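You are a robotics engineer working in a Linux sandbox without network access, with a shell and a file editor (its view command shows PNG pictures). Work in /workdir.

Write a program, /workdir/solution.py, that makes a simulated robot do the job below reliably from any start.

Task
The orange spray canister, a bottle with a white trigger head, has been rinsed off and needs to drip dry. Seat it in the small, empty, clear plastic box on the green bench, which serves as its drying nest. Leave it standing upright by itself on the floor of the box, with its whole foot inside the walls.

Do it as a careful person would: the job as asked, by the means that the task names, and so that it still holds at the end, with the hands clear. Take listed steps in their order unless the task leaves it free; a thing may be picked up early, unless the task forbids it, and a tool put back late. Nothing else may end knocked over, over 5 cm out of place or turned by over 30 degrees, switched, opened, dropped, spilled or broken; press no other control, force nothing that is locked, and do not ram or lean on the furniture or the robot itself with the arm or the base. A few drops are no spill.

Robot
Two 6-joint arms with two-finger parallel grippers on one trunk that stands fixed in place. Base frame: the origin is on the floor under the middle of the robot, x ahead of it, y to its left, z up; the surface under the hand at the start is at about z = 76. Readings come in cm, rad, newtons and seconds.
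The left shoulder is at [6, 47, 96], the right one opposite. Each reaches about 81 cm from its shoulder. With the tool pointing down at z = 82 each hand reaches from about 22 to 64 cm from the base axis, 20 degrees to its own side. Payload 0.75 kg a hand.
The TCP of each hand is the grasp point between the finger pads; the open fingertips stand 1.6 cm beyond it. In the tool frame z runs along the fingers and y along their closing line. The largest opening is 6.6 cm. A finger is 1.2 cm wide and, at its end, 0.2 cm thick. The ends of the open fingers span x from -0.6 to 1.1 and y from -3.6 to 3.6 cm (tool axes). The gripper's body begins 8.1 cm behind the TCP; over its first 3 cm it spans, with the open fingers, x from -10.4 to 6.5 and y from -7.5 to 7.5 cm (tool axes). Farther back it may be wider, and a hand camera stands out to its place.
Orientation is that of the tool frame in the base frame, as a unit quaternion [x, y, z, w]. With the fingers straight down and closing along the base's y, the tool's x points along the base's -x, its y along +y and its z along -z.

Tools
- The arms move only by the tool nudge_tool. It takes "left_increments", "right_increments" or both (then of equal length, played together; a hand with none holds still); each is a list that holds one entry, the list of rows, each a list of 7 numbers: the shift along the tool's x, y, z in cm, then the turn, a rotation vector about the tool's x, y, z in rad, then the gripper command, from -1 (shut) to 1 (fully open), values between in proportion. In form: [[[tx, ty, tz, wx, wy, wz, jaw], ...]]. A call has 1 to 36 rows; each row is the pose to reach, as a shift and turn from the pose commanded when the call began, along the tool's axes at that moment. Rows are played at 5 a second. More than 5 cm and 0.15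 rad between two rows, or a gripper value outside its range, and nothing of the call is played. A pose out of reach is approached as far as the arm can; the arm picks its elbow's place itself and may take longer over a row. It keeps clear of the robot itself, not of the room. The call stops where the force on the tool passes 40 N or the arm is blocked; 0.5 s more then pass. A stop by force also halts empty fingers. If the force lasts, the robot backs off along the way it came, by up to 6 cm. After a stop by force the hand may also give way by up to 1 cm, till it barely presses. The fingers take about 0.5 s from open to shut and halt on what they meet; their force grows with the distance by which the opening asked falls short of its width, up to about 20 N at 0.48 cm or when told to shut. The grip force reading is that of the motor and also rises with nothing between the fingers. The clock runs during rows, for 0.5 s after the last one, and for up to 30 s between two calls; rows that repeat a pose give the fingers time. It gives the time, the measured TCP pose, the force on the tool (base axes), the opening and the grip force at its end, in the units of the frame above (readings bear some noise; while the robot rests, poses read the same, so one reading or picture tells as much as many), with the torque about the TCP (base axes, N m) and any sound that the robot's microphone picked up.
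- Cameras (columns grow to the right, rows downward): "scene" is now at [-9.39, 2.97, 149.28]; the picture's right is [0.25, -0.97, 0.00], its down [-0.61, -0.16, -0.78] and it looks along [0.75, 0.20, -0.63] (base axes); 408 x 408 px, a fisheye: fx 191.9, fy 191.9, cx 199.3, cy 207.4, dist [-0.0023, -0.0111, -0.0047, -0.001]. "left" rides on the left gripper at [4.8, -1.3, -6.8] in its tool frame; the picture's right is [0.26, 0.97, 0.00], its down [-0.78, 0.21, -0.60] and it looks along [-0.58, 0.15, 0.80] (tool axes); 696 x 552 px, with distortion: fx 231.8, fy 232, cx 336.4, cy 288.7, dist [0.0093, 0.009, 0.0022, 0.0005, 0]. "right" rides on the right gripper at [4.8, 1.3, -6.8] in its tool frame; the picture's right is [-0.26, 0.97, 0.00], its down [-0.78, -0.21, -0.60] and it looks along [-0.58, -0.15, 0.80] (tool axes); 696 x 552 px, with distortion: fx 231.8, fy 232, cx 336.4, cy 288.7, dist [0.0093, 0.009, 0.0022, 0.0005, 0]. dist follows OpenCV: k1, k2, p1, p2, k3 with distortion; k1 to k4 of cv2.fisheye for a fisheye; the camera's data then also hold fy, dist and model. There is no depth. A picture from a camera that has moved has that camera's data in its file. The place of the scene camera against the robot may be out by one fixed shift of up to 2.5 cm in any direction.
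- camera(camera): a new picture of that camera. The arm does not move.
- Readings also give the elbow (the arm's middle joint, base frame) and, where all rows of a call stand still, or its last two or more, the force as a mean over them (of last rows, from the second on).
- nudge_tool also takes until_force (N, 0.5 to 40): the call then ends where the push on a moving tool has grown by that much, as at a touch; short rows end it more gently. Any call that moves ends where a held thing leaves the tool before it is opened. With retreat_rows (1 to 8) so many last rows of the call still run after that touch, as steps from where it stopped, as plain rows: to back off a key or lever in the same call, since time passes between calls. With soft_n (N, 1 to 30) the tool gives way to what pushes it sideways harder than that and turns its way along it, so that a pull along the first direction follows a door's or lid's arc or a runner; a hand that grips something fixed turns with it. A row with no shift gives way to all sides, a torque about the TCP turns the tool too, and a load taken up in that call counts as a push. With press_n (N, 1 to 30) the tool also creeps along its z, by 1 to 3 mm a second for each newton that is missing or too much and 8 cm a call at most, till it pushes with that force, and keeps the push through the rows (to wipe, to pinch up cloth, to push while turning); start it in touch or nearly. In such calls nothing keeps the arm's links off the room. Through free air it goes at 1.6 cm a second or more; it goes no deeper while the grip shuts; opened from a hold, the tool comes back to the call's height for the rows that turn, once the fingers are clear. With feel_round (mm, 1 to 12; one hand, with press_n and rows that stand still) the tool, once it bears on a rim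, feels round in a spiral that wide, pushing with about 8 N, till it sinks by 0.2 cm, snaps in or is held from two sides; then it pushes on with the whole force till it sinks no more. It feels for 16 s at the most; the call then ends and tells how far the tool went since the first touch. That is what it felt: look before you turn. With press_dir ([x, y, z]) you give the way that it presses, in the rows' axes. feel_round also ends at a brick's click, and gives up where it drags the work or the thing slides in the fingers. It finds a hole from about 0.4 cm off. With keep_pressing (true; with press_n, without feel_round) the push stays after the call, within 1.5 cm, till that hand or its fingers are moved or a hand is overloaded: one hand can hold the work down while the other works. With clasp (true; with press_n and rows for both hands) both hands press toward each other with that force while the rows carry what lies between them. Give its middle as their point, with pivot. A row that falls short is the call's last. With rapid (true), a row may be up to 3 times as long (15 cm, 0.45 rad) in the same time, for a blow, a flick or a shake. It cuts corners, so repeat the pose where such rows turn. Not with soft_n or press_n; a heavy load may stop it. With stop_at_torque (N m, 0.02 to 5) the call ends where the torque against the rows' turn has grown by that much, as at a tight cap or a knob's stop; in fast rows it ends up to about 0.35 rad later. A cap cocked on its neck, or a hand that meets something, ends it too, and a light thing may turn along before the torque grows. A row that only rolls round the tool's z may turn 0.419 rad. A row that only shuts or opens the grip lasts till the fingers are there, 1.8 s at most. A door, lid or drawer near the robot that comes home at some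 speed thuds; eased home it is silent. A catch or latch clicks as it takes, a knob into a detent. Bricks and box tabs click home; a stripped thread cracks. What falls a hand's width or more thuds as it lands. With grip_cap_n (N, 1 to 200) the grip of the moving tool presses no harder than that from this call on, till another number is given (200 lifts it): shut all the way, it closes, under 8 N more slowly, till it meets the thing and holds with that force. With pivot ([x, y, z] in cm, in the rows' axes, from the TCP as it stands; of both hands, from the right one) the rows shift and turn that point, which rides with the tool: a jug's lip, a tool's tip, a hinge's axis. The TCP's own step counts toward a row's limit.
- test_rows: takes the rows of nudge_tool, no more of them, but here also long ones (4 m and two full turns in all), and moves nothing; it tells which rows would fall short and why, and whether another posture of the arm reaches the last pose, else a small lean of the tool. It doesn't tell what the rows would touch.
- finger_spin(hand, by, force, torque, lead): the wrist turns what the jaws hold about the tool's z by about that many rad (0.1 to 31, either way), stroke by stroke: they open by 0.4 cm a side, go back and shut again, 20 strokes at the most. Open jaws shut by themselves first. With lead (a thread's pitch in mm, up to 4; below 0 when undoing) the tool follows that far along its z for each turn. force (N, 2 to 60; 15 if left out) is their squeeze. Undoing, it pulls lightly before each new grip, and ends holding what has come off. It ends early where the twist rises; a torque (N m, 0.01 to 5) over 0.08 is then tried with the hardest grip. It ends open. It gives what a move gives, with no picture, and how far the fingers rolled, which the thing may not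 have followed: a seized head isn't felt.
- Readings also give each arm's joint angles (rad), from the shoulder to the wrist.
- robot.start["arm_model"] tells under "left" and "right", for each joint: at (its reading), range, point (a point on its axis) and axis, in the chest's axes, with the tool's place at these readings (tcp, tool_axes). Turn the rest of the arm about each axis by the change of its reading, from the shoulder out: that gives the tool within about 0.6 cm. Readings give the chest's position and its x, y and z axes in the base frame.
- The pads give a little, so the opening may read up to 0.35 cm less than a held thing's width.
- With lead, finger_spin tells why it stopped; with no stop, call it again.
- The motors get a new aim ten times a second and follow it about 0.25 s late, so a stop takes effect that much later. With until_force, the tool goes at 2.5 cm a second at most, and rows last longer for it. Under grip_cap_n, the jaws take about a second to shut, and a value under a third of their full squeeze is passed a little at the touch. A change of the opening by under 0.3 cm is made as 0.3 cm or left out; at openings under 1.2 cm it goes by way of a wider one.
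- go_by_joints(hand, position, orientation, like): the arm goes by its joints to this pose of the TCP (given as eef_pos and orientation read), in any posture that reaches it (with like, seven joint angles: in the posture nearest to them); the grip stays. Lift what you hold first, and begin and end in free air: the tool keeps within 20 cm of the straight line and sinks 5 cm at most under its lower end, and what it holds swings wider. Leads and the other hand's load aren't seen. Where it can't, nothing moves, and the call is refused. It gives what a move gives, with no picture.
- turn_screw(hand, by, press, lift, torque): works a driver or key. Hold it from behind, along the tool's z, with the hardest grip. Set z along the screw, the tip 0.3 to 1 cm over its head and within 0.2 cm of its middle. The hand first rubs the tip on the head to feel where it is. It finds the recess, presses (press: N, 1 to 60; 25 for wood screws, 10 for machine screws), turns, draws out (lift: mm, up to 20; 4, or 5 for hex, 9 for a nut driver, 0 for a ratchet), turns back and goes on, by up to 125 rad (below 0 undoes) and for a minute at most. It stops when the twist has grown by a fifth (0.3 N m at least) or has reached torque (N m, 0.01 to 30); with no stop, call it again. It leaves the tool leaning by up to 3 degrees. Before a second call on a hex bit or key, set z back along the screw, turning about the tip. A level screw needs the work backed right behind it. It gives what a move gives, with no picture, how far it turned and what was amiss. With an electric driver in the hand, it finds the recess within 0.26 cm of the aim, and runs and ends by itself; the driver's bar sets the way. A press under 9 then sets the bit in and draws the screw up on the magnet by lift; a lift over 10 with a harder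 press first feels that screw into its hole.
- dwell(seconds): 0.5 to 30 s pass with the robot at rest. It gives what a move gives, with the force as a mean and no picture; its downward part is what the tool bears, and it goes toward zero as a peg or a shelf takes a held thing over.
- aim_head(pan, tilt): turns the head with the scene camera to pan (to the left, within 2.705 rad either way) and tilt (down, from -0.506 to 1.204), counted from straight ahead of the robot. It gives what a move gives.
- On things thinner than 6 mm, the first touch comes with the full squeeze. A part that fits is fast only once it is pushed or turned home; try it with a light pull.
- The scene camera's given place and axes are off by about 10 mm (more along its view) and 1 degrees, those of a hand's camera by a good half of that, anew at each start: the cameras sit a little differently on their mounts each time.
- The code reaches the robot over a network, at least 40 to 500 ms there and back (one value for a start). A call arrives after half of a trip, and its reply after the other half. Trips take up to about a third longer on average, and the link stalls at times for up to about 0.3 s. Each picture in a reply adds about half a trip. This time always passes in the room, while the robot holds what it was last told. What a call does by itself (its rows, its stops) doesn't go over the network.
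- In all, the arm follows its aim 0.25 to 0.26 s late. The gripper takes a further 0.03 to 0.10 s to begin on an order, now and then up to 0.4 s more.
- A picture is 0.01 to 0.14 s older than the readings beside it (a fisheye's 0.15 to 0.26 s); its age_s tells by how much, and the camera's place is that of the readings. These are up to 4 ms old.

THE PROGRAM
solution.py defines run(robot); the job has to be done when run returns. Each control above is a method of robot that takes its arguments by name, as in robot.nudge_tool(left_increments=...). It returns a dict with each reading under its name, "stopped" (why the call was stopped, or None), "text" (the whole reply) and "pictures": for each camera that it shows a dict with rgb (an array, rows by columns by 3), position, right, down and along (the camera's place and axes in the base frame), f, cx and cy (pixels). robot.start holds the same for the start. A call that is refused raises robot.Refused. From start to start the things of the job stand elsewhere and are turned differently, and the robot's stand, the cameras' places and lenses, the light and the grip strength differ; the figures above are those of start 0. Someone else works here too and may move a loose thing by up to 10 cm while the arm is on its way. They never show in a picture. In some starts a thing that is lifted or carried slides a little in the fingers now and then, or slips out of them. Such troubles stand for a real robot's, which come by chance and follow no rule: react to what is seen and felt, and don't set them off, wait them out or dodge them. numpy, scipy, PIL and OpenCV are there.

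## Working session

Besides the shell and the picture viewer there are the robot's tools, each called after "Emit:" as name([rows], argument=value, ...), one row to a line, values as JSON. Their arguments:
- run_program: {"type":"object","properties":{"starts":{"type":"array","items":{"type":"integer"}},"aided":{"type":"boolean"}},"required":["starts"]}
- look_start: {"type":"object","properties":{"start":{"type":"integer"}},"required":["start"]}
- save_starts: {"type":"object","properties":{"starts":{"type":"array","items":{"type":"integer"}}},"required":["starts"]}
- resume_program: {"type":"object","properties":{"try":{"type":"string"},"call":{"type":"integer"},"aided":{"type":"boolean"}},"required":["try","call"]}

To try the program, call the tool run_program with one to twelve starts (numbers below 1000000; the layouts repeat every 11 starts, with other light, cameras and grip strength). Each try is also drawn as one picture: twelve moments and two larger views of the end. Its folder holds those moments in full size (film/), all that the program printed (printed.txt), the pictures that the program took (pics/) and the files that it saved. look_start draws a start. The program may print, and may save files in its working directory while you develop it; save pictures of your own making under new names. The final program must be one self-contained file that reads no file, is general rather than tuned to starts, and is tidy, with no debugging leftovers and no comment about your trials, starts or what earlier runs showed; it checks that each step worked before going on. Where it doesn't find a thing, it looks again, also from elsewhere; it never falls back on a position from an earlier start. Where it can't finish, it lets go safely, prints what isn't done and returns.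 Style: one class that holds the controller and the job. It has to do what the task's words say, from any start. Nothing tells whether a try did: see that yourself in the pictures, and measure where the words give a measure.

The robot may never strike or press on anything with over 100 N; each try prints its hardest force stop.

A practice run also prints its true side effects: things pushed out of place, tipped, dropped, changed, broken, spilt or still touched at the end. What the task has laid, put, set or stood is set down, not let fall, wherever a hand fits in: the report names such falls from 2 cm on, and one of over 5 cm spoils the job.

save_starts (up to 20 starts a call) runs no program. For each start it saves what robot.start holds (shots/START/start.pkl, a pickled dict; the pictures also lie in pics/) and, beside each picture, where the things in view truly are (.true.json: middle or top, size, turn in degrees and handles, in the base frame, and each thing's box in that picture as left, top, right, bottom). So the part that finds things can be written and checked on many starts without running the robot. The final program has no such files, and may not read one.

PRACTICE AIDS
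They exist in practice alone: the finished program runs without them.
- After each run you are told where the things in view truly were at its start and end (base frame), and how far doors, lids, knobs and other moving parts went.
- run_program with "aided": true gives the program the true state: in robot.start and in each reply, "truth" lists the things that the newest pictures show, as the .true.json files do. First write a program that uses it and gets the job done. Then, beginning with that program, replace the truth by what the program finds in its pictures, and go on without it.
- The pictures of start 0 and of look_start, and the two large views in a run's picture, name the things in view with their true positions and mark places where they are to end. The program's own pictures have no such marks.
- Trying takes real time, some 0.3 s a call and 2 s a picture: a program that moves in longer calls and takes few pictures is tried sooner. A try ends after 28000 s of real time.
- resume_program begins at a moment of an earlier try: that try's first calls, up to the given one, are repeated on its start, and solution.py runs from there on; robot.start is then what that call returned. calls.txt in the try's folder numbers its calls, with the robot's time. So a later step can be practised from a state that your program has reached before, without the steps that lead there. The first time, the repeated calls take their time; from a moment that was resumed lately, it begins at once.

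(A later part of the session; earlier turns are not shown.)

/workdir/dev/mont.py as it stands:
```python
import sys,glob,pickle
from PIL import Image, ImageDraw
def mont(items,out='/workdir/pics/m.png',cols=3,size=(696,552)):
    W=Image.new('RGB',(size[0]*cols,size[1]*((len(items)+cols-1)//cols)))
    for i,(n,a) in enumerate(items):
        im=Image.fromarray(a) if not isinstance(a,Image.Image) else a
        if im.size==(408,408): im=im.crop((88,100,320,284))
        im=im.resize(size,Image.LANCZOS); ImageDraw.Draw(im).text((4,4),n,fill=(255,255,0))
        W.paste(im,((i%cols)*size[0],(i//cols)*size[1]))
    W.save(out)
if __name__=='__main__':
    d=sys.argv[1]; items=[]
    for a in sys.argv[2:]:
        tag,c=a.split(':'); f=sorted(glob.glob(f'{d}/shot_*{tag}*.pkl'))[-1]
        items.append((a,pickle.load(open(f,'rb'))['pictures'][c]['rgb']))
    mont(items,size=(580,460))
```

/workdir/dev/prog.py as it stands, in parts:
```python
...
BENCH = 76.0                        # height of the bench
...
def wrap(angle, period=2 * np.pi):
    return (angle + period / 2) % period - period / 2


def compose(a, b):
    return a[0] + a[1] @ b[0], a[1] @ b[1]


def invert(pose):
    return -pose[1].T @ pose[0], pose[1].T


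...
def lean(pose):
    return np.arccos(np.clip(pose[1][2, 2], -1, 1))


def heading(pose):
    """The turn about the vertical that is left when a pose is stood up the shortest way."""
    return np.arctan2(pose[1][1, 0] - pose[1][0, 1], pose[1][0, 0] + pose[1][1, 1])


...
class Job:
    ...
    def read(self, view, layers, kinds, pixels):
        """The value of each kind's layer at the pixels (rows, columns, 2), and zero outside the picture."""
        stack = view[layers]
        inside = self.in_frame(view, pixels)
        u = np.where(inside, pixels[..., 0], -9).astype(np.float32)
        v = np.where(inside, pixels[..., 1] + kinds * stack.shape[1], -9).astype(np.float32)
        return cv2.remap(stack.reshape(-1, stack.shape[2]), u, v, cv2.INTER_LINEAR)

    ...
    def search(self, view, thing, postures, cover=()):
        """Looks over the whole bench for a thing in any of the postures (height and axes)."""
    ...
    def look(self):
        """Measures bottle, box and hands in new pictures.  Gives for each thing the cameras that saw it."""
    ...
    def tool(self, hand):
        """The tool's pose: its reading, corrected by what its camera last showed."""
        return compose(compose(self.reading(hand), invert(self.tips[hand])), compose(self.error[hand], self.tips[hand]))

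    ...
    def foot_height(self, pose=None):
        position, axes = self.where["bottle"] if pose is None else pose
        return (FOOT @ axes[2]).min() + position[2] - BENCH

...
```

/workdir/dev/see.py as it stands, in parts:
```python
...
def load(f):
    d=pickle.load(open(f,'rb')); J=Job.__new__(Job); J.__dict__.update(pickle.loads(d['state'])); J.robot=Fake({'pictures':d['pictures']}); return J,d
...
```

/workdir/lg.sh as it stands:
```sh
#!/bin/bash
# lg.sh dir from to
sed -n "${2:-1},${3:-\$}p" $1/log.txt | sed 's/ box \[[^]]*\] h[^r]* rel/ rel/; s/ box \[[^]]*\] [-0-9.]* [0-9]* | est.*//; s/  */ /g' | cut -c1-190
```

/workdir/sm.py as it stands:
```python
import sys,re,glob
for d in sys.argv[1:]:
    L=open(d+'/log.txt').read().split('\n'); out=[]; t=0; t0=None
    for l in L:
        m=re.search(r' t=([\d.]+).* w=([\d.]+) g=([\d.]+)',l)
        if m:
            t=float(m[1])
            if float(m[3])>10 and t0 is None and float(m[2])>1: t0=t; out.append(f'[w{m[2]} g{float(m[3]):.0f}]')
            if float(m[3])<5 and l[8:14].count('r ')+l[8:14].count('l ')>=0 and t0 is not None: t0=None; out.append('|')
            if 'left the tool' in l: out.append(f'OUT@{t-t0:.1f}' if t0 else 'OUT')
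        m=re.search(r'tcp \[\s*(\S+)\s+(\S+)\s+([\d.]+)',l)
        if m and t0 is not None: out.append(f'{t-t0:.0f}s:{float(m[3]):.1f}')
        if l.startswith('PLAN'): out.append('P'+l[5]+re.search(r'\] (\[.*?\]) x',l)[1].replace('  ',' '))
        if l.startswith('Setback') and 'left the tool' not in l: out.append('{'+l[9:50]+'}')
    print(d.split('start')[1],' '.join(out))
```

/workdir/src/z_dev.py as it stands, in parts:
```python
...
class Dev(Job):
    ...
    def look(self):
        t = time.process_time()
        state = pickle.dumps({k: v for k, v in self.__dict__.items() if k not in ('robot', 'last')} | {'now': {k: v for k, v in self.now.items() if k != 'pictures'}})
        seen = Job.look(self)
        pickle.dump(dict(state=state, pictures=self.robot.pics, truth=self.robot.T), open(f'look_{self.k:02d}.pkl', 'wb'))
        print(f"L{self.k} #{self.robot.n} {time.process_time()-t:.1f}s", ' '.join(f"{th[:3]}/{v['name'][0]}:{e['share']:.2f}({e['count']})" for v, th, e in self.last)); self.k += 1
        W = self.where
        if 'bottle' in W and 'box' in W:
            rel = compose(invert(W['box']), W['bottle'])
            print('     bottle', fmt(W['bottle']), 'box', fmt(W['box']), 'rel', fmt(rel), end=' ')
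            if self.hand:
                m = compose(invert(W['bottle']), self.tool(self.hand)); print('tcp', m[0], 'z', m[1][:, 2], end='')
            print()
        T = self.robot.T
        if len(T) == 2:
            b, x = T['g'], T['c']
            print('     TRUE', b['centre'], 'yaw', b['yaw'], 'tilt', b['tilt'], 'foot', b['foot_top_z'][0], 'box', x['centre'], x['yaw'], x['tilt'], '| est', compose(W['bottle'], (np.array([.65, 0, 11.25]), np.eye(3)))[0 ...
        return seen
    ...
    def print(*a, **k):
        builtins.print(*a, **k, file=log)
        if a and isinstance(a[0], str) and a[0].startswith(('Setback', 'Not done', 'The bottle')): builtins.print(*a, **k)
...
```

```bash
cd /workdir; python3 sm.py runs/012_*; ./lg.sh runs/012_start42 1 400 | head -330
```

```text
33 Pl[ 0.94 0.  -0.34] [w2.9 g33] 2s:14.6 9s:14.6 14s:14.7 17s:14.7 21s:14.6 |
34 Pl[ 0.98 0.  -0.17] [w2.9 g21] 3s:14.4 9s:14.4 14s:14.4 | Pr[-0.98 0.  -0.17] [w2.79 g21] 3s:14.6 6s:14.7 13s:14.7 17s:14.7 21s:14.7 |
35 Pl[-0.94 0.  -0.34] [w2.7 g32] 2s:15.1 7s:15.0 14s:15.1 19s:15.1 24s:15.2 |
36 Pl[-0.98 0.  -0.17] [w2.74 g26] 2s:15.8 12s:15.8 17s:15.8 | Pr[ 0.98 0.  -0.17] [w2.67 g27] 4s:14.7 11s:14.8 17s:14.8 21s:14.8 |
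37 Pl[ 0.26 0.  -0.97] [w2.36 g30] 3s:20.2 9s:20.2 13s:20.2 | Pl[ 0.98 0.  -0.17] [w2.89 g30] 3s:14.5 9s:14.5 16s:14.7 20s:14.6 24s:14.6 |
38 Pl[ 0.98 0.  -0.17] [w2.85 g26] 2s:14.4 6s:14.4 13s:14.4 19s:14.5 25s:14.5 30s:14.5 34s:14.5 |
39 Pl[-0.94 0.  -0.34] [w2.84 g32] 3s:14.7 9s:14.8 16s:14.8 21s:14.8 26s:14.8 |
40 Pl[-0.94 0.  -0.34] [w2.77 g32] 3s:14.8 9s:14.8 17s:15.0 23s:14.9 29s:14.9 35s:14.9 |
41 Pl[-0.26 0.  -0.97] [w2.38 g27] 3s:21.9 {the bottle has slid in the fingers} 3s:21.8 6s:21.9 | Pl[ 0.26 0.  -0.97] [w2.38 g28] 2s:20.2 8s:20.2 11s:20.2 | Pl[ 0.98 0.  -0.17] [w2.9 g27] 2s:14.7 7s:15.0 12s:15.2 16s:15.2 20s:15.2 |
42 Pl[-0.98 0.  -0.17] [w2.77 g33] 3s:14.8 {the bottle has slid in the fingers} 3s:14.8 10s:14.9 15s:15.1 19s:12.3 | Pl[ 0.98 0.  -0.17] {the bottle isn't where it was} Pl[-0.26 0.  -0.97] [w2.38 g32] | {the bottle has slid in the fingers} [w2.38 g33] | Pl[-0.94 0.  -0.34] [w2.92 g32] 2s:14.6 12s:14.5 16s:14.4 | Pl[-0.94 0.  -0.34] [w2.85 g33] | [w2.92 g33] 0s:15.9 5s:16.2 11s:16.1 15s:16.2 18s:16.2 |
43 Pl[ 0.26 0.  -0.97] [w2.38 g25] 3s:20.1 8s:20.2 11s:20.1 | Pl[ 0.98 0.  -0.17] [w2.89 g25] 1s:14.5 8s:14.6 12s:14.6 16s:14.7 20s:14.7 |
L0 #6 8.7s bot/l:0.86(150) bot/r:0.79(78) bot/s:0.72(87) box/l:0.87(66) box/r:0.86(129) box/s:0.77(84)
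 bottle [34.57 18.52 75.99] h-173 l0.5 rel [23.68 -1.77 -0. ] h97 l0.1 
 TRUE [34.0, 18.7, 87.2] yaw 7.0 tilt 0 foot 76.0
PLAN left cost 0.99 grasp [ 0.2 -0. 14.73] [-0.98 0. -0.17] x [ 0.17 -0. -0.98] goal [33.07 -5.18 76.4 ] h91 l0.0 0.2s
 #7 r J t=12.2 [ 34.46 -17.48 91.72] F[16. 10. -2.] w=6.59 g=0.0 
 #8 r J t=13.7 [ 36.66 -25.05 92.12] F[15. 2. -6.] w=6.59 g=0.1 
 #9 l J t=15.3 [ 30.87 4.32 105.94] F[ 8. -9. 6.] w=6.59 g=0.0 
 #10 l J t=17.0 [ 28.47 -3.23 109.41] F[ 11. -14. -0.] w=6.59 g=0.1 
 #11 l J t=18.7 [ 28.85 2.62 108.13] F[ 6. -17. -1.] w=6.59 g=0.0 
 #12 l J t=20.3 [ 24.83 18.18 104.4 ] F[ 2. -16. -3.] w=6.59 g=0.1 
 #13 l J t=21.3 [24.75 17.3 99.49] F[-1. 1. 3.] w=6.59 g=0.1 
L1 #16 2.9s bot/l:0.80(133) bot/r:0.58(117) bot/s:0.62(61) box/r:0.83(106) box/s:0.80(87)
 bottle [34.22 18.86 76.03] h-171 l0.9 rel [23.86 -1.82 0.03] h98 l0.6 
 TRUE [34.0, 18.7, 87.2] yaw 7.0 tilt 0 foot 76.0
 #17 l 5 t=26.1 [24.69 17.32 92.62] F[-1. -4. 5.] w=6.59 g=0.0 
L2 #20 2.0s bot/l:0.81(144) bot/r:0.58(116) bot/s:0.73(87) box/r:0.82(104) box/s:0.74(81)
 bottle [34.46 18.95 75.99] h-172 l0.3 rel [23.95 -1.87 0.01] h98 l0.4 
 TRUE [34.0, 18.7, 87.2] yaw 7.0 tilt 0 foot 76.0
 #21 l 5 t=30.0 [30.35 18.01 91.06] F[-0. -5. 6.] w=6.59 g=0.0 
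L3 #24 1.3s bot/l:0.74(167) bot/r:0.60(119) bot/s:0.65(60) box/r:0.81(103) box/s:0.77(83)
 bottle [34.46 18.74 75.99] h-170 l1.7 rel [23.63 -1.84 0.01] h100 l1.6 tcp [ 4.45 -0.03 15.14] z [-0.99 0.02 -0.16]
 TRUE [34.0, 18.7, 87.2] yaw 7.0 tilt 0 foot 76.0
 #25 l 3 t=32.8 [34.41 19.25 90.32] F[-5. 11. 6.] w=6.59 g=0.0 
 #26 l 1 t=33.5 [34.56 18.8 90.38] F[-4. 10. 3.] w=6.59 g=0.0 
L4 #29 1.8s bot/l:0.46(131) bot/r:0.56(105) bot/s:0.40(32) box/r:0.82(104) box/s:0.78(84)
 bottle [34.36 18.51 75.98] h-171 l1.4 rel [23.7 -1.77 -0.02] h98 l1.3 tcp [ 0.15 -0.3 14.4 ] z [-0.98 0.02 -0.17]
 TRUE [34.0, 18.7, 87.2] yaw 7.0 tilt 0 foot 76.0
 #30 l 7 t=37.9 [34.62 18.58 90.44] F[-2. 2. 1.] w=2.77 g=33.0 
 #31 l 4 t=39.7 [34.59 18.66 91.97] F[ 1. 1. -8.] w=2.92 g=33.4 
 #32 l 2 t=40.7 [34.58 18.22 92.98] F[ 0. 3. -18.] w=2.92 g=33.1 
L5 #35 3.2s bot/l:0.35(70) bot/r:0.56(119) bot/s:0.34(22) box/r:0.76(103) box/s:0.82(89)
 bottle [35.17 19.04 77.35] h-173 l1.0 rel [23.94 -1.56 1.19] h97 l0.8 tcp [ 1.6 0.59 14.84] z [-0.99 -0.03 -0.16]
 TRUE [33.6, 18.5, 88.4] yaw 6.0 tilt 1 foot 77.0
Setback: the bottle has slid in the fingers
L6 #38 3.2s box/r:0.76(102) box/s:0.82(89)
 bottle [35.17 19.04 77.35] h-173 l1.0 rel [24.13 -2.94 1.34] h96 l1.0 tcp [ 1.6 0.59 14.84] z [-0.99 -0.03 -0.16]
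 TRUE [33.7, 18.4, 88.5] yaw 6.0 tilt 1 foot 77.2
 #39 l 1 t=48.4 [34.62 18.01 93.31] F[ 2. -2. -16.] w=2.92 g=32.6 
L7 #42 2.8s bot/l:0.34(69) bot/r:0.54(114) bot/s:0.31(19) box/r:0.76(102) box/s:0.81(88)
 bottle [35.26 18.68 77.59] h-174 l0.8 rel [23.66 -1.66 1.46] h96 l0.8 tcp [ 1.39 0.55 14.94] z [-0.98 -0.03 -0.17]
 TRUE [33.7, 18.3, 88.7] yaw 6.0 tilt 1 foot 77.3
 #43 l 4 t=52.9 [34.62 17.87 92.59] F[1. 2. 1.] w=2.92 g=33.2 
L8 #46 2.7s bot/l:0.39(80) bot/r:0.54(113) bot/s:0.29(27) box/r:0.78(100) box/s:0.80(87)
 bottle [35.22 18.15 77.01] h-173 l2.0 rel [22.64 -1.82 0.88] h97 l1.7 tcp [ 1.12 0.49 15.08] z [-0.98 -0.02 -0.19]
 TRUE [33.7, 18.0, 87.9] yaw 6.0 tilt 2 foot 76.5
 #47 l 3 t=57.1 [34.73 17.69 91.88] F[-1. 6. 13.] w=2.92 g=32.8 
L9 #50 2.1s bot/l:0.46(63) bot/r:0.35(70) bot/s:0.25(22) box/r:0.82(99) box/s:0.82(89)
 bottle [36.15 17.51 76.93] h-177 l3.8 rel [21.76 -1.14 0.65] h95 l3.2 tcp [ 3.28 0.72 12.27] z [-0.99 -0.07 -0.15]
 TRUE [33.8, 17.8, 87.3] yaw 6.0 tilt 1 foot 75.9
 #51 l 1 t=60.2 [34.75 17.68 91.87] F[-0. 1. 7.] w=2.92 g=33.0 
 #52 l 7 t=63.6 [34.76 17.67 91.9 ] F[0. 3. 2.] w=6.59 g=0.2 
 #53 l 12 t=66.6 [26.04 16.81 99.33] F[ 2. 1. -10.] w=6.59 g=0.1 
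L10 #56 26.2s bot/l:0.46(72) bot/r:0.45(81) bot/s:0.48(47) box/r:0.81(99) box/s:0.78(85)
 bottle [37.08 17.85 75.95] h9 l0.3 rel [23.08 -1.82 -0.03] h-80 l0.2 
 TRUE [33.9, 17.7, 87.2] yaw 6.0 tilt 0 foot 76.0
PLAN left cost 0.79 grasp [-0.2 0. 14.73] [ 0.98 0. -0.17] x [-0.17 0. -0.98] goal [34.69 -5.18 76.4 ] h-91 l0.0 0.1s
 #57 r J t=94.1 [ 38.01 -25.1 92.92] F[-14. -0. 2.] w=6.59 g=0.1 
 #58 l J t=95.0 [26.98 16.57 99.12] F[-1. 14. 2.] w=6.59 g=0.1 
L11 #61 8.1s bot/l:0.56(99) bot/r:0.62(131) bot/s:0.46(39) box/r:0.80(101) box/s:0.78(84)
 bottle [35.06 17.84 75.93] h-172 l1.1 rel [22.7 -1.84 -0.05] h98 l1.1 
 TRUE [33.9, 17.7, 87.2] yaw 6.0 tilt 0 foot 76.0
Setback: the bottle isn't where it was
L12 #64 2.2s bot/l:0.75(128) bot/r:0.61(128) bot/s:0.54(47) box/r:0.82(104) box/s:0.74(80)
 bottle [34.3 17.71 75.97] h-171 l1.3 rel [22.62 -1.81 -0.04] h99 l1.3 
 TRUE [33.9, 17.7, 87.2] yaw 6.0 tilt 0 foot 76.0
PLAN left cost 0.24 grasp [ 0. 0. 20.4] [-0.26 0. -0.97] x [-0.97 -0. 0.26] goal [30.78 12. 76. ] h-135 l0.0 4.3s
 #65 r J t=111.5 [34.21 -8.35 92.74] F[-11. -10. 3.] w=6.59 g=0.1 
 #66 l J t=112.5 [ 27.03 17.48 104.22] F[ 1. -13. -3.] w=6.59 g=0.1 
 #67 l J t=114.2 [ 28.24 0.37 110.76] F[-2. 4. -5.] w=6.59 g=0.1 
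 #68 l J t=115.8 [ 24.07 -6.13 114.49] F[-8. 8. -3.] w=6.59 g=0.1 
 #69 l J t=117.5 [ 26.32 0.55 111.35] F[-8. 12. -9.] w=6.59 g=0.0 
 #70 l J t=119.2 [ 32.98 18.04 112.69] F[-11. 12. -11.] w=6.59 g=0.0 
L13 #73 1.4s bot/l:0.88(104) bot/r:0.77(185) bot/s:0.66(80) box/l:0.82(77) box/r:0.78(101) box/s:0.71(77)
 bottle [34.44 17.9 76.02] h-173 l0.7 rel [22.79 -1.81 0.03] h96 l0.9 
 TRUE [33.9, 17.7, 87.2] yaw 6.0 tilt 0 foot 76.0
 #74 l 5 t=122.4 [ 33.67 17.5 106.24] F[ 8. -8. 8.] w=6.59 g=0.1 
L14 #77 1.1s bot/l:0.86(116) bot/r:0.77(184) bot/s:0.72(89) box/l:0.78(69) box/r:0.80(103) box/s:0.72(78)
 bottle [34.33 17.84 76.03] h-173 l0.6 rel [22.77 -1.8 0.05] h96 l0.8 
 TRUE [33.9, 17.7, 87.2] yaw 6.0 tilt 0 foot 76.0
 #78 l 4 t=125.2 [ 33.74 17.48 100.81] F[ 2. -5. 7.] w=6.59 g=0.1 
 #79 l 1 t=126.0 [ 34.03 17.63 100.19] F[-5. 6. 0.] w=6.59 g=0.1 
L15 #82 0.5s bot/l:0.90(153) bot/r:0.77(184) bot/s:0.73(86) box/l:0.76(67) box/r:0.79(102) box/s:0.70(76)
 bottle [34.24 17.77 76. ] h-173 l0.6 rel [22.78 -1.78 -0. ] h96 l0.6 tcp [ 0.49 -0.23 24.38] z [-0.26 -0. -0.97]
 TRUE [33.9, 17.7, 87.2] yaw 6.0 tilt 0 foot 76.0
 #83 l 3 t=127.9 [34.66 17.42 96.62] F[ 1. -2. 9.] w=6.59 g=0.2 
 #84 l 1 t=128.7 [34.61 17.51 96.19] F[ 2. -2. 6.] w=6.59 g=0.0 
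L16 #87 0.8s bot/l:0.83(160) bot/r:0.78(181) bot/s:0.65(64) box/l:0.72(67) box/r:0.79(102) box/s:0.70(76)
 bottle [34.35 17.71 75.99] h-173 l0.6 rel [22.75 -1.78 -0.03] h96 l0.7 tcp [-0.08 -0.06 20.34] z [-0.26 -0. -0.97]
 TRUE [33.9, 17.7, 87.2] yaw 6.0 tilt 0 foot 76.0
 #88 l 7 t=132.0 [34.55 17.56 96.01] F[-3. 4. 4.] w=2.38 g=32.1 
 #89 l 4 t=133.4 [34.27 17.99 96.96] F[ -5. 4. -15.] w=2.38 g=33.0 
 #90 l 3 t=134.7 [34.63 17.71 99.06] F[-0. -2. -7.] w=2.57 g=0.1 
L17 #93 0.6s bot/l:0.81(136) bot/r:0.78(184) bot/s:0.72(85) box/l:0.77(78) box/r:0.80(103) box/s:0.70(76)
 bottle [34.37 17.87 76.08] h-172 l0.8 rel [22.85 -1.86 0.04] h97 l0.8 tcp [-0.03 -0.25 23.18] z [-0.25 0.01 -0.97]
 TRUE [34.0, 17.7, 87.3] yaw 7.0 tilt 0 foot 76.0
Setback: the bottle has slid in the fingers
L18 #96 0.6s bot/l:0.82(137) bot/r:0.79(188) bot/s:0.73(85) box/l:0.78(78) box/r:0.79(102) box/s:0.69(75)
 bottle [34.37 17.86 76.1 ] h-172 l0.8 rel [22.83 -1.88 0.07] h97 l0.8 tcp [-0.01 -0.24 23.15] z [-0.25 0.01 -0.97]
 TRUE [34.0, 17.7, 87.3] yaw 7.0 tilt 0 foot 76.0
 #97 l 2 t=137.5 [34.61 17.68 99.08] F[ 3. -4. 12.] w=2.38 g=33.4 
 #98 l 7 t=140.5 [34.61 17.69 99.08] F[1. 1. 0.] w=6.59 g=0.2 
 #99 l 11 t=143.3 [ 33.53 17.77 114.41] F[ -9. 14. -14.] w=6.59 g=0.1 
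L19 #102 2.2s bot/l:0.74(86) bot/r:0.76(183) bot/s:0.68(84) box/l:0.81(75) box/r:0.79(102) box/s:0.70(76)
 bottle [34.5 17.9 76.03] h-173 l0.7 rel [22.82 -1.82 0.03] h97 l0.9 
 TRUE [33.9, 17.7, 87.2] yaw 7.0 tilt 0 foot 76.0
PLAN left cost 0.53 grasp [ 0.19 -0. 14.77] [-0.94 0. -0.34] x [ 0.34 -0. -0.94] goal [34.5 17.9 76. ] h90 l0.0 5.3s
 #103 r J t=152.2 [37.99 -2.39 92.66] F[-12. -10. 2.] w=6.59 g=0.0 
 #104 l J t=153.9 [ 25.58 -0.51 113.07] F[ 11. -18. 10.] w=6.59 g=0.0 
 #105 l J t=155.6 [ 22.11 -6.71 118.7 ] F[ 10. -17. 3.] w=6.59 g=0.1 
 #106 l J t=157.3 [ 26.28 0. 115.7 ] F[ 4. -17. 1.] w=6.59 g=0.0 
 #107 l J t=158.9 [ 25.01 17.67 106.28] F[ 3. -16. -1.] w=6.59 g=0.0 
 #108 l J t=160.0 [ 24.97 16.44 101.18] F[ 1. -1. 5.] w=6.59 g=0.2 
L20 #111 2.4s bot/l:0.79(136) bot/r:0.69(189) bot/s:0.46(41) box/r:0.70(40) box/s:0.71(77)
 bottle [34.46 18.07 76.03] h-171 l0.3 rel [22.59 -1.88 0.01] h99 l0.4 
 TRUE [33.9, 17.7, 87.2] yaw 7.0 tilt 0 foot 76.0
 #112 l 5 t=164.2 [24.97 16.42 94.29] F[-2. -3. 6.] w=6.59 g=0.0 
L21 #115 2.9s bot/l:0.82(154) bot/r:0.70(194) bot/s:0.67(70) box/r:0.70(39) box/s:0.71(77)
 bottle [34.39 17.9 76. ] h-172 l0.1 rel [22.6 -1.91 -0.02] h97 l0.5 
 TRUE [33.9, 17.7, 87.2] yaw 7.0 tilt 0 foot 76.0
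 #116 l 5 t=168.9 [30.54 17.09 91.94] F[-1. -3. 6.] w=6.59 g=0.0 
L22 #119 1.9s bot/l:0.66(170) bot/r:0.69(189) bot/s:0.40(35) box/r:0.71(39) box/s:0.66(72)
 bottle [34.36 17.94 76.01] h-170 l0.3 rel [22.58 -1.91 -0.02] h98 l0.4 tcp [ 4.14 -0.13 16.01] z [-0.94 0.01 -0.33]
 TRUE [33.9, 17.7, 87.2] yaw 7.0 tilt 0 foot 76.0
 #120 l 3 t=172.3 [34.23 18.1 90.3 ] F[-5. 13. 4.] w=6.59 g=0.1 
 #121 l 1 t=173.1 [34.57 17.68 90.52] F[-5. 11. 3.] w=6.59 g=0.1 
L23 #124 1.6s bot/l:0.52(136) bot/r:0.65(173) bot/s:0.27(21) box/r:0.73(40) box/s:0.74(81)
 bottle [34.36 17.95 75.99] h-170 l0.5 rel [22.58 -1.94 -0.04] h99 l0.4 tcp [-0.07 -0.22 14.7 ] z [-0.93 -0.05 -0.37]
 TRUE [33.9, 17.7, 87.2] yaw 7.0 tilt 0 foot 76.0
 #125 l 7 t=177.2 [34.59 17.59 90.43] F[-2. 10. -0.] w=2.92 g=32.5 
 #126 l 4 t=178.6 [34.54 17.87 91.61] F[ 2. 3. -19.] w=2.92 g=32.1 
 #127 l 2 t=179.5 [34.48 17.47 93.38] F[ 1. 0. -16.] w=2.92 g=32.1 
L24 #130 3.0s bot/l:0.49(123) bot/r:0.55(162) box/r:0.71(39) box/s:0.73(80)
 bottle [34.7 17.62 79.04] h-173 l1.0 rel [22.45 -1.96 3.05] h96 l1.5 tcp [-0.04 0. 14.59] z [-0.93 -0.02 -0.38]
 TRUE [33.8, 17.7, 90.2] yaw 7.0 tilt 1 foot 78.9
 #131 l 19 t=187.4 [34.16 17.38 94.84] F[-15. 4. -2.] w=2.92 g=32.9 
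 #132 l 2 t=188.4 [34.6 17.56 93.91] F[ 2. -1. 2.] w=2.92 g=33.3 
 #133 l 1 t=189.1 [34.53 17.91 93.39] F[ 3. -1. 2.] w=2.92 g=33.2 
L25 #136 1.9s bot/l:0.54(141) bot/r:0.58(165) bot/s:0.63(82) box/l:0.57(23) box/r:0.71(39) box/s:0.69(75)
 bottle [34.41 17.83 79.01] h90 l0.8 rel [22.72 -1.59 3.04] h-1 l0.4 tcp [ 0.1 0.12 14.54] z [-0.93 -0.01 -0.37]
 TRUE [34.6, 18.8, 90.3] yaw -90.0 tilt 1 foot 79.0
 #137 l 7 t=193.4 [34.66 17.9 90.29] F[ 1. -0. 11.] w=2.92 g=33.9 
L26 #140 1.4s bot/l:0.55(142) bot/r:0.80(160) bot/s:0.65(81) box/r:0.71(39) box/s:0.71(77)
 bottle [34.59 17.97 75.92] h91 l1.3 rel [22.93 -1.71 -0.08] h1 l1.2 tcp [ 0.24 0.1 14.41] z [-0.94 -0.02 -0.35]
 TRUE [34.7, 18.8, 87.3] yaw -89.0 tilt 1 foot 75.9
 #141 l 1 t=195.9 [34.66 17.9 90.29] F[-2. 1. 9.] w=2.92 g=33.1 
 #142 l 7 t=199.3 [34.57 17.83 90.34] F[-2. -1. 2.] w=6.59 g=0.1 
 #143 l 12 t=202.3 [34.1 26.28 99.25] F[ -1. -1. -11.] w=6.59 g=0.1 
L27 #146 2.6s bot/l:0.79(160) bot/r:0.65(133) bot/s:0.64(82) box/l:0.78(51) box/r:0.73(40) box/s:0.70(76)
 bottle [34.3 18.03 75.88] h91 l0.6 rel [22.95 -1.51 -0.32] h1 l0.6 
 TRUE [34.4, 18.9, 87.2] yaw -89.0 tilt 0 foot 76.0
PLAN left cost 0.10 grasp [ 0.19 -0. 14.77] [-0.94 0. -0.34] x [ 0.34 -0. -0.94] goal [33.01 -4.94 76.4 ] h91 l0.0 0.1s
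 #147 r J t=206.7 [ 36.85 -24.7 92.18] F[13. 2. -7.] w=6.59 g=0.1 
 #148 l J t=207.7 [ 33.19 26.36 104.37] F[12. -2. -2.] w=6.59 g=0.0 
 #149 l J t=209.3 [ 48.28 33.99 108.02] F[-1. 0. 5.] w=6.59 g=0.0 
 #150 l J t=211.0 [49.21 44.95 99.01] F[ 1. -3. 4.] w=6.59 g=0.1 
 #151 l J t=212.6 [39.56 39.45 91.21] F[ 2. -2. 5.] w=6.59 g=0.0 
 #152 l J t=214.3 [ 34.17 27.69 100.81] F[-3. -2. 4.] w=6.59 g=0.0 
L28 #155 2.6s bot/l:0.78(141) bot/r:0.57(77) bot/s:0.65(82) box/l:0.81(48) box/r:0.79(101) box/s:0.79(85)
 bottle [34.19 18.23 75.98] h91 l0.7 rel [23.51 -1.47 -0.1 ] h1 l0.4 
 TRUE [34.4, 18.9, 87.2] yaw -89.0 tilt 0 foot 76.0
 #156 l 5 t=218.8 [34.32 27.63 94.43] F[3. 3. 6.] w=6.59 g=0.0 
L29 #159 1.8s bot/l:0.77(146) bot/r:0.74(102) bot/s:0.64(81) box/r:0.80(102) box/s:0.81(88)
 bottle [34.47 18.28 75.95] h91 l0.9 rel [23.41 -1.59 0.04] h1 l1.2 
 TRUE [34.4, 18.9, 87.2] yaw -89.0 tilt 0 foot 76.0
 #160 l 5 t=222.4 [33.87 22.06 91.36] F[-13. 5. 5.] w=6.59 g=0.0 
 #161 l 1 t=223.2 [34.46 21.82 91.62] F[-12. 2. 4.] w=6.59 g=0.1 
L30 #164 1.1s bot/l:0.64(167) bot/r:0.79(109) bot/s:0.64(81) box/r:0.79(99) box/s:0.81(88)
 bottle [34.4 18.19 75.99] h91 l0.6 rel [23.39 -1.58 0.05] h1 l0.9 tcp [ 3.94 -0.1 15.83] z [-0.94 0.01 -0.33]
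 TRUE [34.4, 18.9, 87.2] yaw -89.0 tilt 0 foot 76.0
 #165 l 3 t=225.9 [34.51 18.34 90.58] F[-11. 6. 5.] w=6.59 g=0.0 
 #166 l 1 t=226.7 [34.44 18.01 90.53] F[-12. 6. 5.] w=6.59 g=0.1 
L31 #169 1.0s bot/l:0.60(157) bot/r:0.76(105) bot/s:0.61(74) box/r:0.79(100) box/s:0.80(87)
 bottle [34.44 18.2 75.99] h91 l0.9 rel [23.44 -1.56 0.07] h1 l1.2 tcp [ 0.13 0. 14.72] z [-0.93 -0.01 -0.36]
 TRUE [34.4, 18.9, 87.2] yaw -89.0 tilt 0 foot 76.0
 #170 l 7 t=230.2 [34.47 17.95 90.47] F[-10. 5. 5.] w=2.85 g=32.7 
 #171 l 4 t=231.6 [34.23 18.06 92.05] F[ -5. -0. -11.] w=3.04 g=0.2 
 #172 l 2 t=232.5 [34.47 18.25 92.9 ] F[ -1. -2. -17.] w=2.92 g=33.0 
L32 #175 1.5s bot/l:0.42(104) bot/r:0.82(111) bot/s:0.63(75) box/l:0.57(25) box/r:0.77(102) box/s:0.79(86)
 bottle [34.15 18.18 76.91] h91 l1.3 rel [23.44 -1.3 0.9 ] h0 l0.9 tcp [ 0.43 0.11 15.92] z [-0.94 -0.01 -0.33]
 TRUE [34.4, 19.3, 88.1] yaw -89.0 tilt 2 foot 76.7
 #176 l 12 t=237.3 [34.29 12.48 99.68] F[ 1. 1. -17.] w=2.92 g=33.1 
L33 #179 1.8s bot/l:0.59(146) bot/r:0.68(142) bot/s:0.56(80) box/l:0.72(26) box/r:0.80(109) box/s:0.76(83)
 bottle [34.31 12.33 83.6 ] h91 l0.8 rel [17.42 -1.46 7.54] h0 l1.0 tcp [ 0.02 0.07 16.17] z [-0.93 -0.01 -0.36]
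 TRUE [34.4, 13.5, 94.8] yaw -89.0 tilt 0 foot 83.6
 #180 l 12 t=242.3 [ 33.13 -4.96 101.22] F[-11. 16. -5.] w=2.92 g=33.3 
 #181 l 1 t=243.1 [ 33.07 -5.23 100.22] F[-13. 15. -5.] w=2.92 g=33.4 
L34 #184 1.2s bot/l:0.61(157) bot/r:0.79(146) bot/s:0.54(82) box/r:0.82(91) box/s:0.77(67)
 bottle [33.14 -4.88 83.98] h92 l1.1 rel [ 0.26 -0.19 7.94] h1 l1.0 tcp [ 0.07 0.07 16.14] z [-0.94 -0.01 -0.35]
 TRUE [33.2, -4.1, 95.3] yaw -90.0 tilt 1 foot 83.9
 #185 l 6 t=246.3 [32.81 -5.46 96.55] F[ 1. -2. 2.] w=2.92 g=33.4 
 #186 l 1 t=247.1 [32.67 -5.17 95.86] F[ 3. -3. 1.] w=2.92 g=33.2 
L35 #189 1.6s bot/l:0.60(149) bot/r:0.66(205) bot/s:0.52(73) box/r:0.82(94) box/s:0.70(57)
 bottle [32.78 -4.92 79.56] h90 l0.8 rel [0.21 0.14 3.52] h-0 l0.7 tcp [ 0.07 0.07 16.21] z [-0.94 -0.01 -0.35]
 TRUE [32.9, -4.0, 90.8] yaw -91.0 tilt 0 foot 79.6
 #190 l 7 t=251.0 [32.71 -5.12 92.63] F[ 0. -3. 5.] w=2.92 g=32.5 
L36 #193 1.2s bot/l:0.58(142) bot/r:0.76(167) bot/s:0.54(76) box/r:0.82(90) box/s:0.69(51)
 bottle [32.91 -5.03 76.44] h91 l0.2 rel [ 0.2 -0. 0.4] h0 l0.4 tcp [ 0.08 0.08 16.16] z [-0.94 -0.01 -0.35]
 TRUE [32.9, -4.0, 87.6] yaw -91.0 tilt 0 foot 76.4
 #194 l 1 t=253.3 [32.71 -5.11 92.62] F[-1. 0. 6.] w=2.92 g=33.4 
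 #195 l 7 t=257.9 [32.71 -5.1 92.59] F[0. 0. 1.] w=6.55 g=0.0 
 #196 l 12 t=260.9 [ 32.21 3.39 100.11] F[-1. -0. -9.] w=6.55 g=0.2 
L37 #199 2.6s bot/l:0.80(162) bot/r:0.53(115) bot/s:0.57(88) box/r:0.81(89) box/s:0.73(60)
 bottle [32.9 -4.85 76.43] h91 l0.2 rel [0.15 0.02 0.4 ] h1 l0.2 
 TRUE [32.9, -4.0, 87.6] yaw -91.0 tilt 0 foot 76.4
The bottle stands upright in the box.
```

View /workdir/runs/012_start42/film.png

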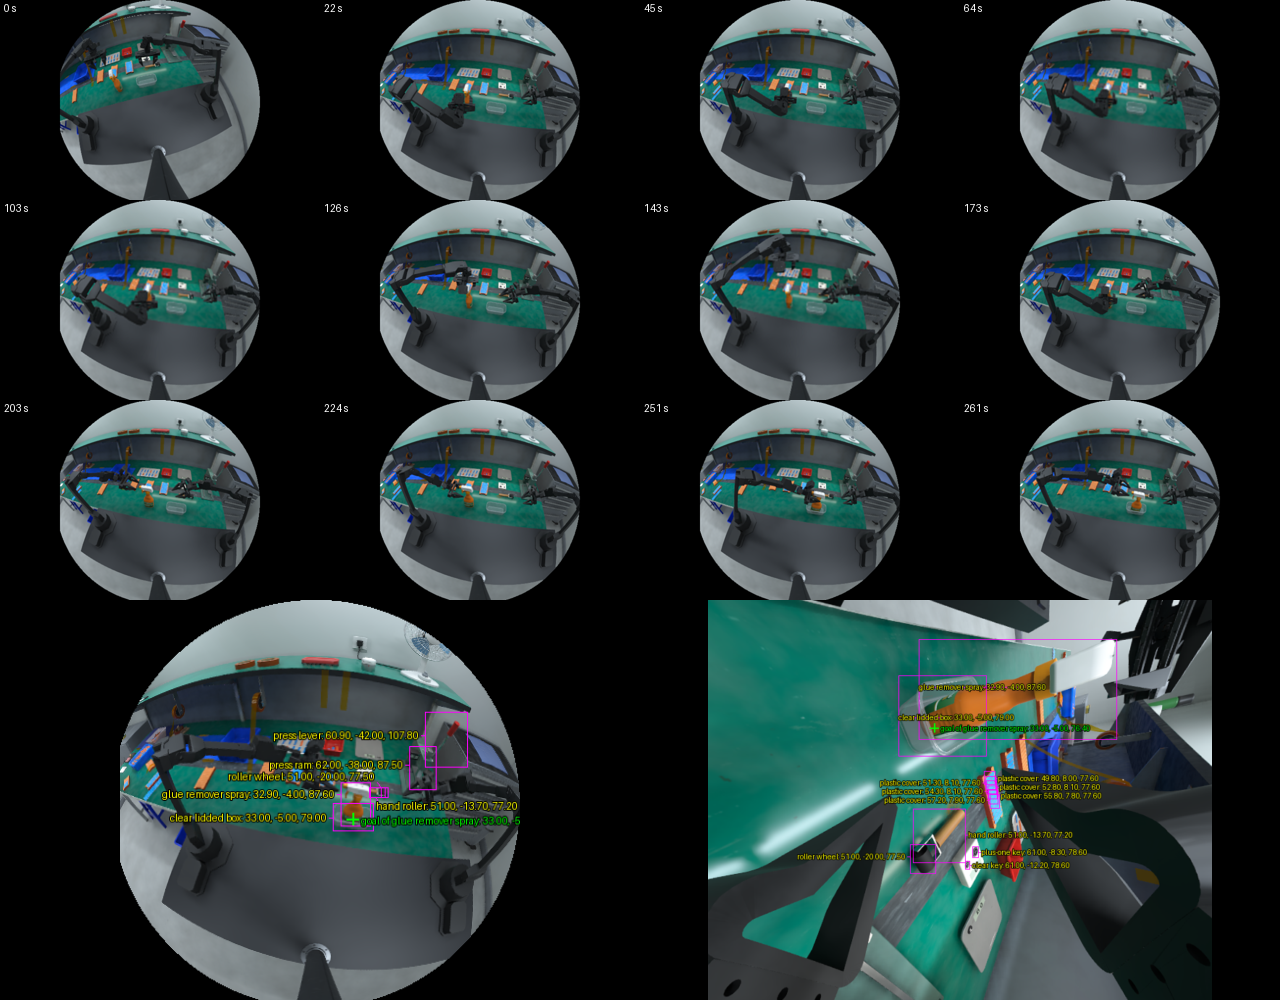

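```bash
cd /workdir/dev; cat see.py; cat off.py; python3 see.py ../runs/012_start42 4 5 9
```

```text
from off import *
import sys
def load(f):
    d=pickle.load(open(f,'rb')); J=Job.__new__(Job); J.__dict__.update(pickle.loads(d['state'])); J.robot=Fake({'pictures':d['pictures']}); return J,d
if __name__=='__main__':
    items=[]
    for k in sys.argv[2:]:
        J,d=load(f'{sys.argv[1]}/look_{int(k):02d}.pkl'); print(J.look())
        for n in CAMERAS:
            v=J.view(n); eye=invert(compose(v['pose'],J.error[n]))
            items.append((f'{k} {n}',draw(J,v,{t:compose(eye,p) for t,p in J.where.items()})))
    mont(items,size=(500,397))
from prog import *
import pickle,glob,time,json
from mont import mont
np.set_printoptions(precision=2,suppress=True,linewidth=190)
def truth(T):
    b=T['glue remover spray']; x=T['clear lidded box']
    R=rot_z(np.radians(b['yaw']+180))
    return dict(bottle=(np.array(b['centre'])-R@[.65,0,11.25],R),box=(np.array([*x['centre'][:2],76.]),rot_z(np.radians(x['yaw']))))
class Fake:
    def __init__(s,start): s.start=start; s.pics=start['pictures']
    def camera(s,camera): return {'pictures':s.pics}
def job(s):
    d=pickle.load(open(f'/workdir/shots/{s}/start.pkl','rb')); J=Job(Fake(d))
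    for h in HANDS: J.calibrate(h)
    return J
def draw(J,view,fits):
    im=view['picture']['rgb'].copy(); s=3; im=cv2.resize(im,None,fx=s,fy=s,interpolation=cv2.INTER_CUBIC); allp=[]
    for thing,seen in fits.items():
        pts,n,k=J.outline(view,SHAPES[thing],seen); px=J.project(view,pts@seen[1].T+seen[0]); allp.append(px[J.in_frame(view,px)])
        for p in px: cv2.circle(im,tuple(np.clip((p+.5)*s,-99,9999).astype(int).tolist()),3 if view['grain']>1 else 1,(255,0,255),-1)
    allp=np.vstack(allp) if allp else []
    if len(allp):
        lo,hi=allp.min(0)*s,allp.max(0)*s; c=(lo+hi)/2; w=max((hi-lo)[0],(hi-lo)[1]*1.26)*.6+30
        M=np.array([[1,0,w-c[0]],[0,1,w/1.26-c[1]]]); im=cv2.warpAffine(im,M,(int(2*w),int(2*w/1.26)))
    return im
{'bottle': {'right', 'left', 'scene'}, 'box': {'right', 'scene'}}
{'bottle': {'right', 'left', 'scene'}, 'box': {'right', 'scene'}}
{'bottle': {'right', 'left', 'scene'}, 'box': {'right', 'scene'}}
```

View /workdir/pics/m.png

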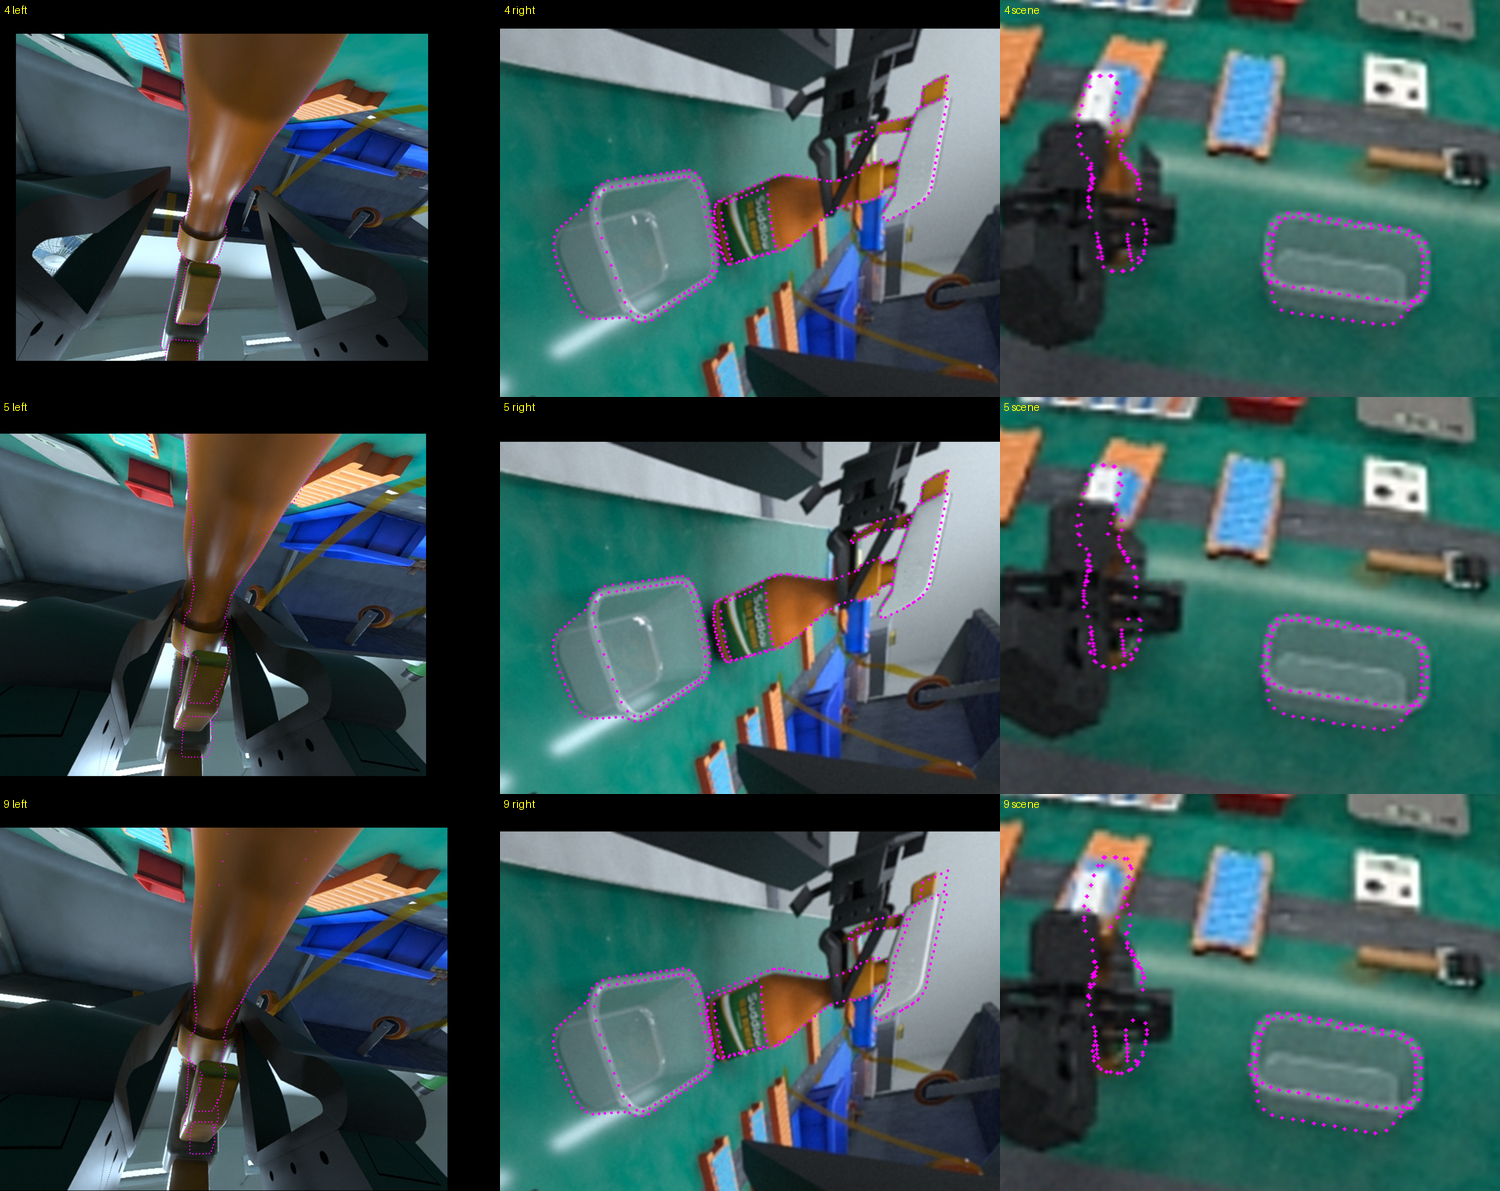

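```bash
cd /workdir; cat > dev/moved.py <<'E'
import sys,re
for d in sys.argv[1:]:
    L=open(d+'/log.txt').read().split('\n'); prev=None; held=False; out=[]
    for l in L:
        m=re.search(r' w=([\d.]+) g=([\d.]+)',l)
        if m and float(m[2])>10: held=True
        m=re.search(r'TRUE \[(.*?)\] yaw (\S+) tilt (\S+) foot \S+ box \[(.*?)\] (\S+)',l)
        if m:
            b=eval(m[1]); x=eval(m[4])
            if prev:
                if not held and max(abs(p-q) for p,q in zip(b,prev[0]))>.4: out.append(f'bottle {prev[0]}->{b}')
                if max(abs(p-q) for p,q in zip(x,prev[1]))>.4: out.append(f'box {prev[1]}->{x}')
            prev=b,x
    if out: print(d,out)
E
python3 dev/moved.py $(ls -d runs/*/ | while read d; do [ -f $d/log.txt ] && echo $d; done); ls runs | tr '\n' ' '; du -sh runs; df -h . | tail -1
```

```text
runs/006_start16/ ['box (33.0, 0.0, 79.0)->(34.3, -0.4, 79.0)']
002_start6 003_start0 004_start1 004_start2 004_start3 004_start4 004_start5 004_start7 004_start8 004_start9 005_start0 005_start2 005_start8 006_start10 006_start11 006_start12 006_start14 006_start15 006_start16 006_start17 006_start18 006_start20 006_start21 007_start16 007_start6 007_start8 008_start0 008_start2 008_start3 008_start4 008_start6 008_start7 008_start8 008_start9 009_start23 009_start25 009_start27 009_start3 009_start30 009_start32 010_start8 011_start16 012_start33 012_start34 012_start35 012_start36 012_start37 012_start38 012_start39 012_start40 012_start41 012_start42 012_start43 3.3G	runs
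/dev/vda        252G  4.7G   77G   6% /
```

```bash
cd /workdir/dev; cat > rp.py <<'E'
"""sequential replay of logged looks"""
from see import *
import sys,os
from multiprocessing import Pool
cv2.setNumThreads(1)
def one(d):
    rows=[]; prev=None; last=[None]
    for f in sorted(glob.glob(d+'/look_*.pkl')):
        J,D=load(f)
        if prev is not None:
            J.where=dict(prev.where); J.error=dict(prev.error)
            if J.grip is not None:
                J.grip=prev.grip if prev.grip is not None else compose(invert(J.tool(J.hand)),prev.where['bottle'])
                if prev.grip is None:
                    J0,_=load(f); J.grip=compose(J0.grip,compose(invert(J0.where['bottle']),prev.where['bottle']))
                    J.grip=J0.grip
        fuse=J.fuse
        def spy(*a,**k):
            o=fuse(*a,**k); last[0]=o[1]; return o
        J.fuse=spy
        t=time.process_time(); seen=J.look(); t=time.process_time()-t; del J.fuse; prev=J
        T=D['truth']
        if len(T)<2 or T['g']['tilt']>8: continue
        b,x=T['g'],T['c']
        c=compose(J.where['bottle'],(np.array([.65,0,11.25]),np.eye(3)))[0]
        e=c-b['centre']; ex=J.where['box'][0][:2]-x['centre'][:2]
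        tcp=compose(invert(J.where['bottle']),J.tool(J.hand))[0] if J.hand else np.full(3,np.nan)
        rows.append(dict(d=d,k=int(f[-6:-4]),held=J.grip is not None,e=e,rel=np.r_[e[:2]-ex,J.foot_height()+BENCH-b['foot_top_z'][0]],tcp=tcp,t=t,
            dy=np.degrees(wrap(heading(J.where['bottle'])-np.radians(b['yaw']+180))),dl=np.degrees(lean(J.where['bottle']))-b['tilt'],near=abs(b['centre'][1]-x['centre'][1])<4,
            seen=bool(seen['bottle'] and seen['box']),m=' '.join(f"{th[:3]}/{v['name'][0]}:{q['share']:.2f}({q['count']})" for v,th,q in last[0])))
    return rows
def report(R):
    def line(n,S):
        if not S: return
        f=lambda k:np.array([r[k] for r in S],float)
        print(f"{n:9s} n={len(S)} abs rms{np.sqrt((f('e')**2).mean(0))} rel rms{np.sqrt((f('rel')**2).mean(0))} max{np.abs(f('rel')).max(0)} yaw {np.sqrt((f('dy')**2).mean()):.1f}/{np.abs(f('dy')).max():.0f} lean {np.sqrt((f('dl')**2).mean()):.1f}/{np.abs(f('dl')).max():.1f} tcp sd{np.nanstd(f('tcp'),0)[:2]} t {f('t').mean():.1f} unseen {sum(not r['seen'] for r in S)}")
    line('free',[r for r in R if not r['held']]); line('held',[r for r in R if r['held']]); line('held near',[r for r in R if r['held'] and r['near']])
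    for r in R:
        if not r['seen'] or abs(r['dy'])>6 or abs(r['dl'])>3 or (r['held'] and (np.abs(r['tcp'][:2]).max()>.8 or abs(r['rel'][2])>.45)) or (r['near'] and abs(r['rel'][0])>.35):
            print(r['d'][8:],r['k'],'H' if r['held'] else '-','rel',r['rel'],'tcp',r['tcp'],f"dy{r['dy']:.0f} dl{r['dl']:.1f}",r['m'])
if __name__=='__main__':
    with Pool(2) as P: R=sum(P.map(one,sys.argv[2:],1),[])
    pickle.dump(R,open(f'rp_{sys.argv[1]}.pkl','wb')); report(R)
E
export OMP_NUM_THREADS=1 OPENBLAS_NUM_THREADS=1; time python3 rp.py base ../runs/012_* ../runs/009_* 2>&1 | cut -c1-200
```

```text
multiprocessing.pool.RemoteTraceback: 
"""
Traceback (most recent call last):
  File "/workdir/dev/rp.py", line 25, in one
    c=compose(J.where['bottle'],(np.array([.65,0,11.25]),np.eye(3)))[0]
              ~~~~~~~^^^^^^^^^^
KeyError: 'bottle'
"""

The above exception was the direct cause of the following exception:

Traceback (most recent call last):
  File "/workdir/dev/rp.py", line 42, in <module>
    with Pool(2) as P: R=sum(P.map(one,sys.argv[2:],1),[])
                             ~~~~~^^^^^^^^^^^^^^^^^^^^
KeyError: 'bottle'
real	6m38.166s
user	12m20.220s
sys	0m2.060s
```

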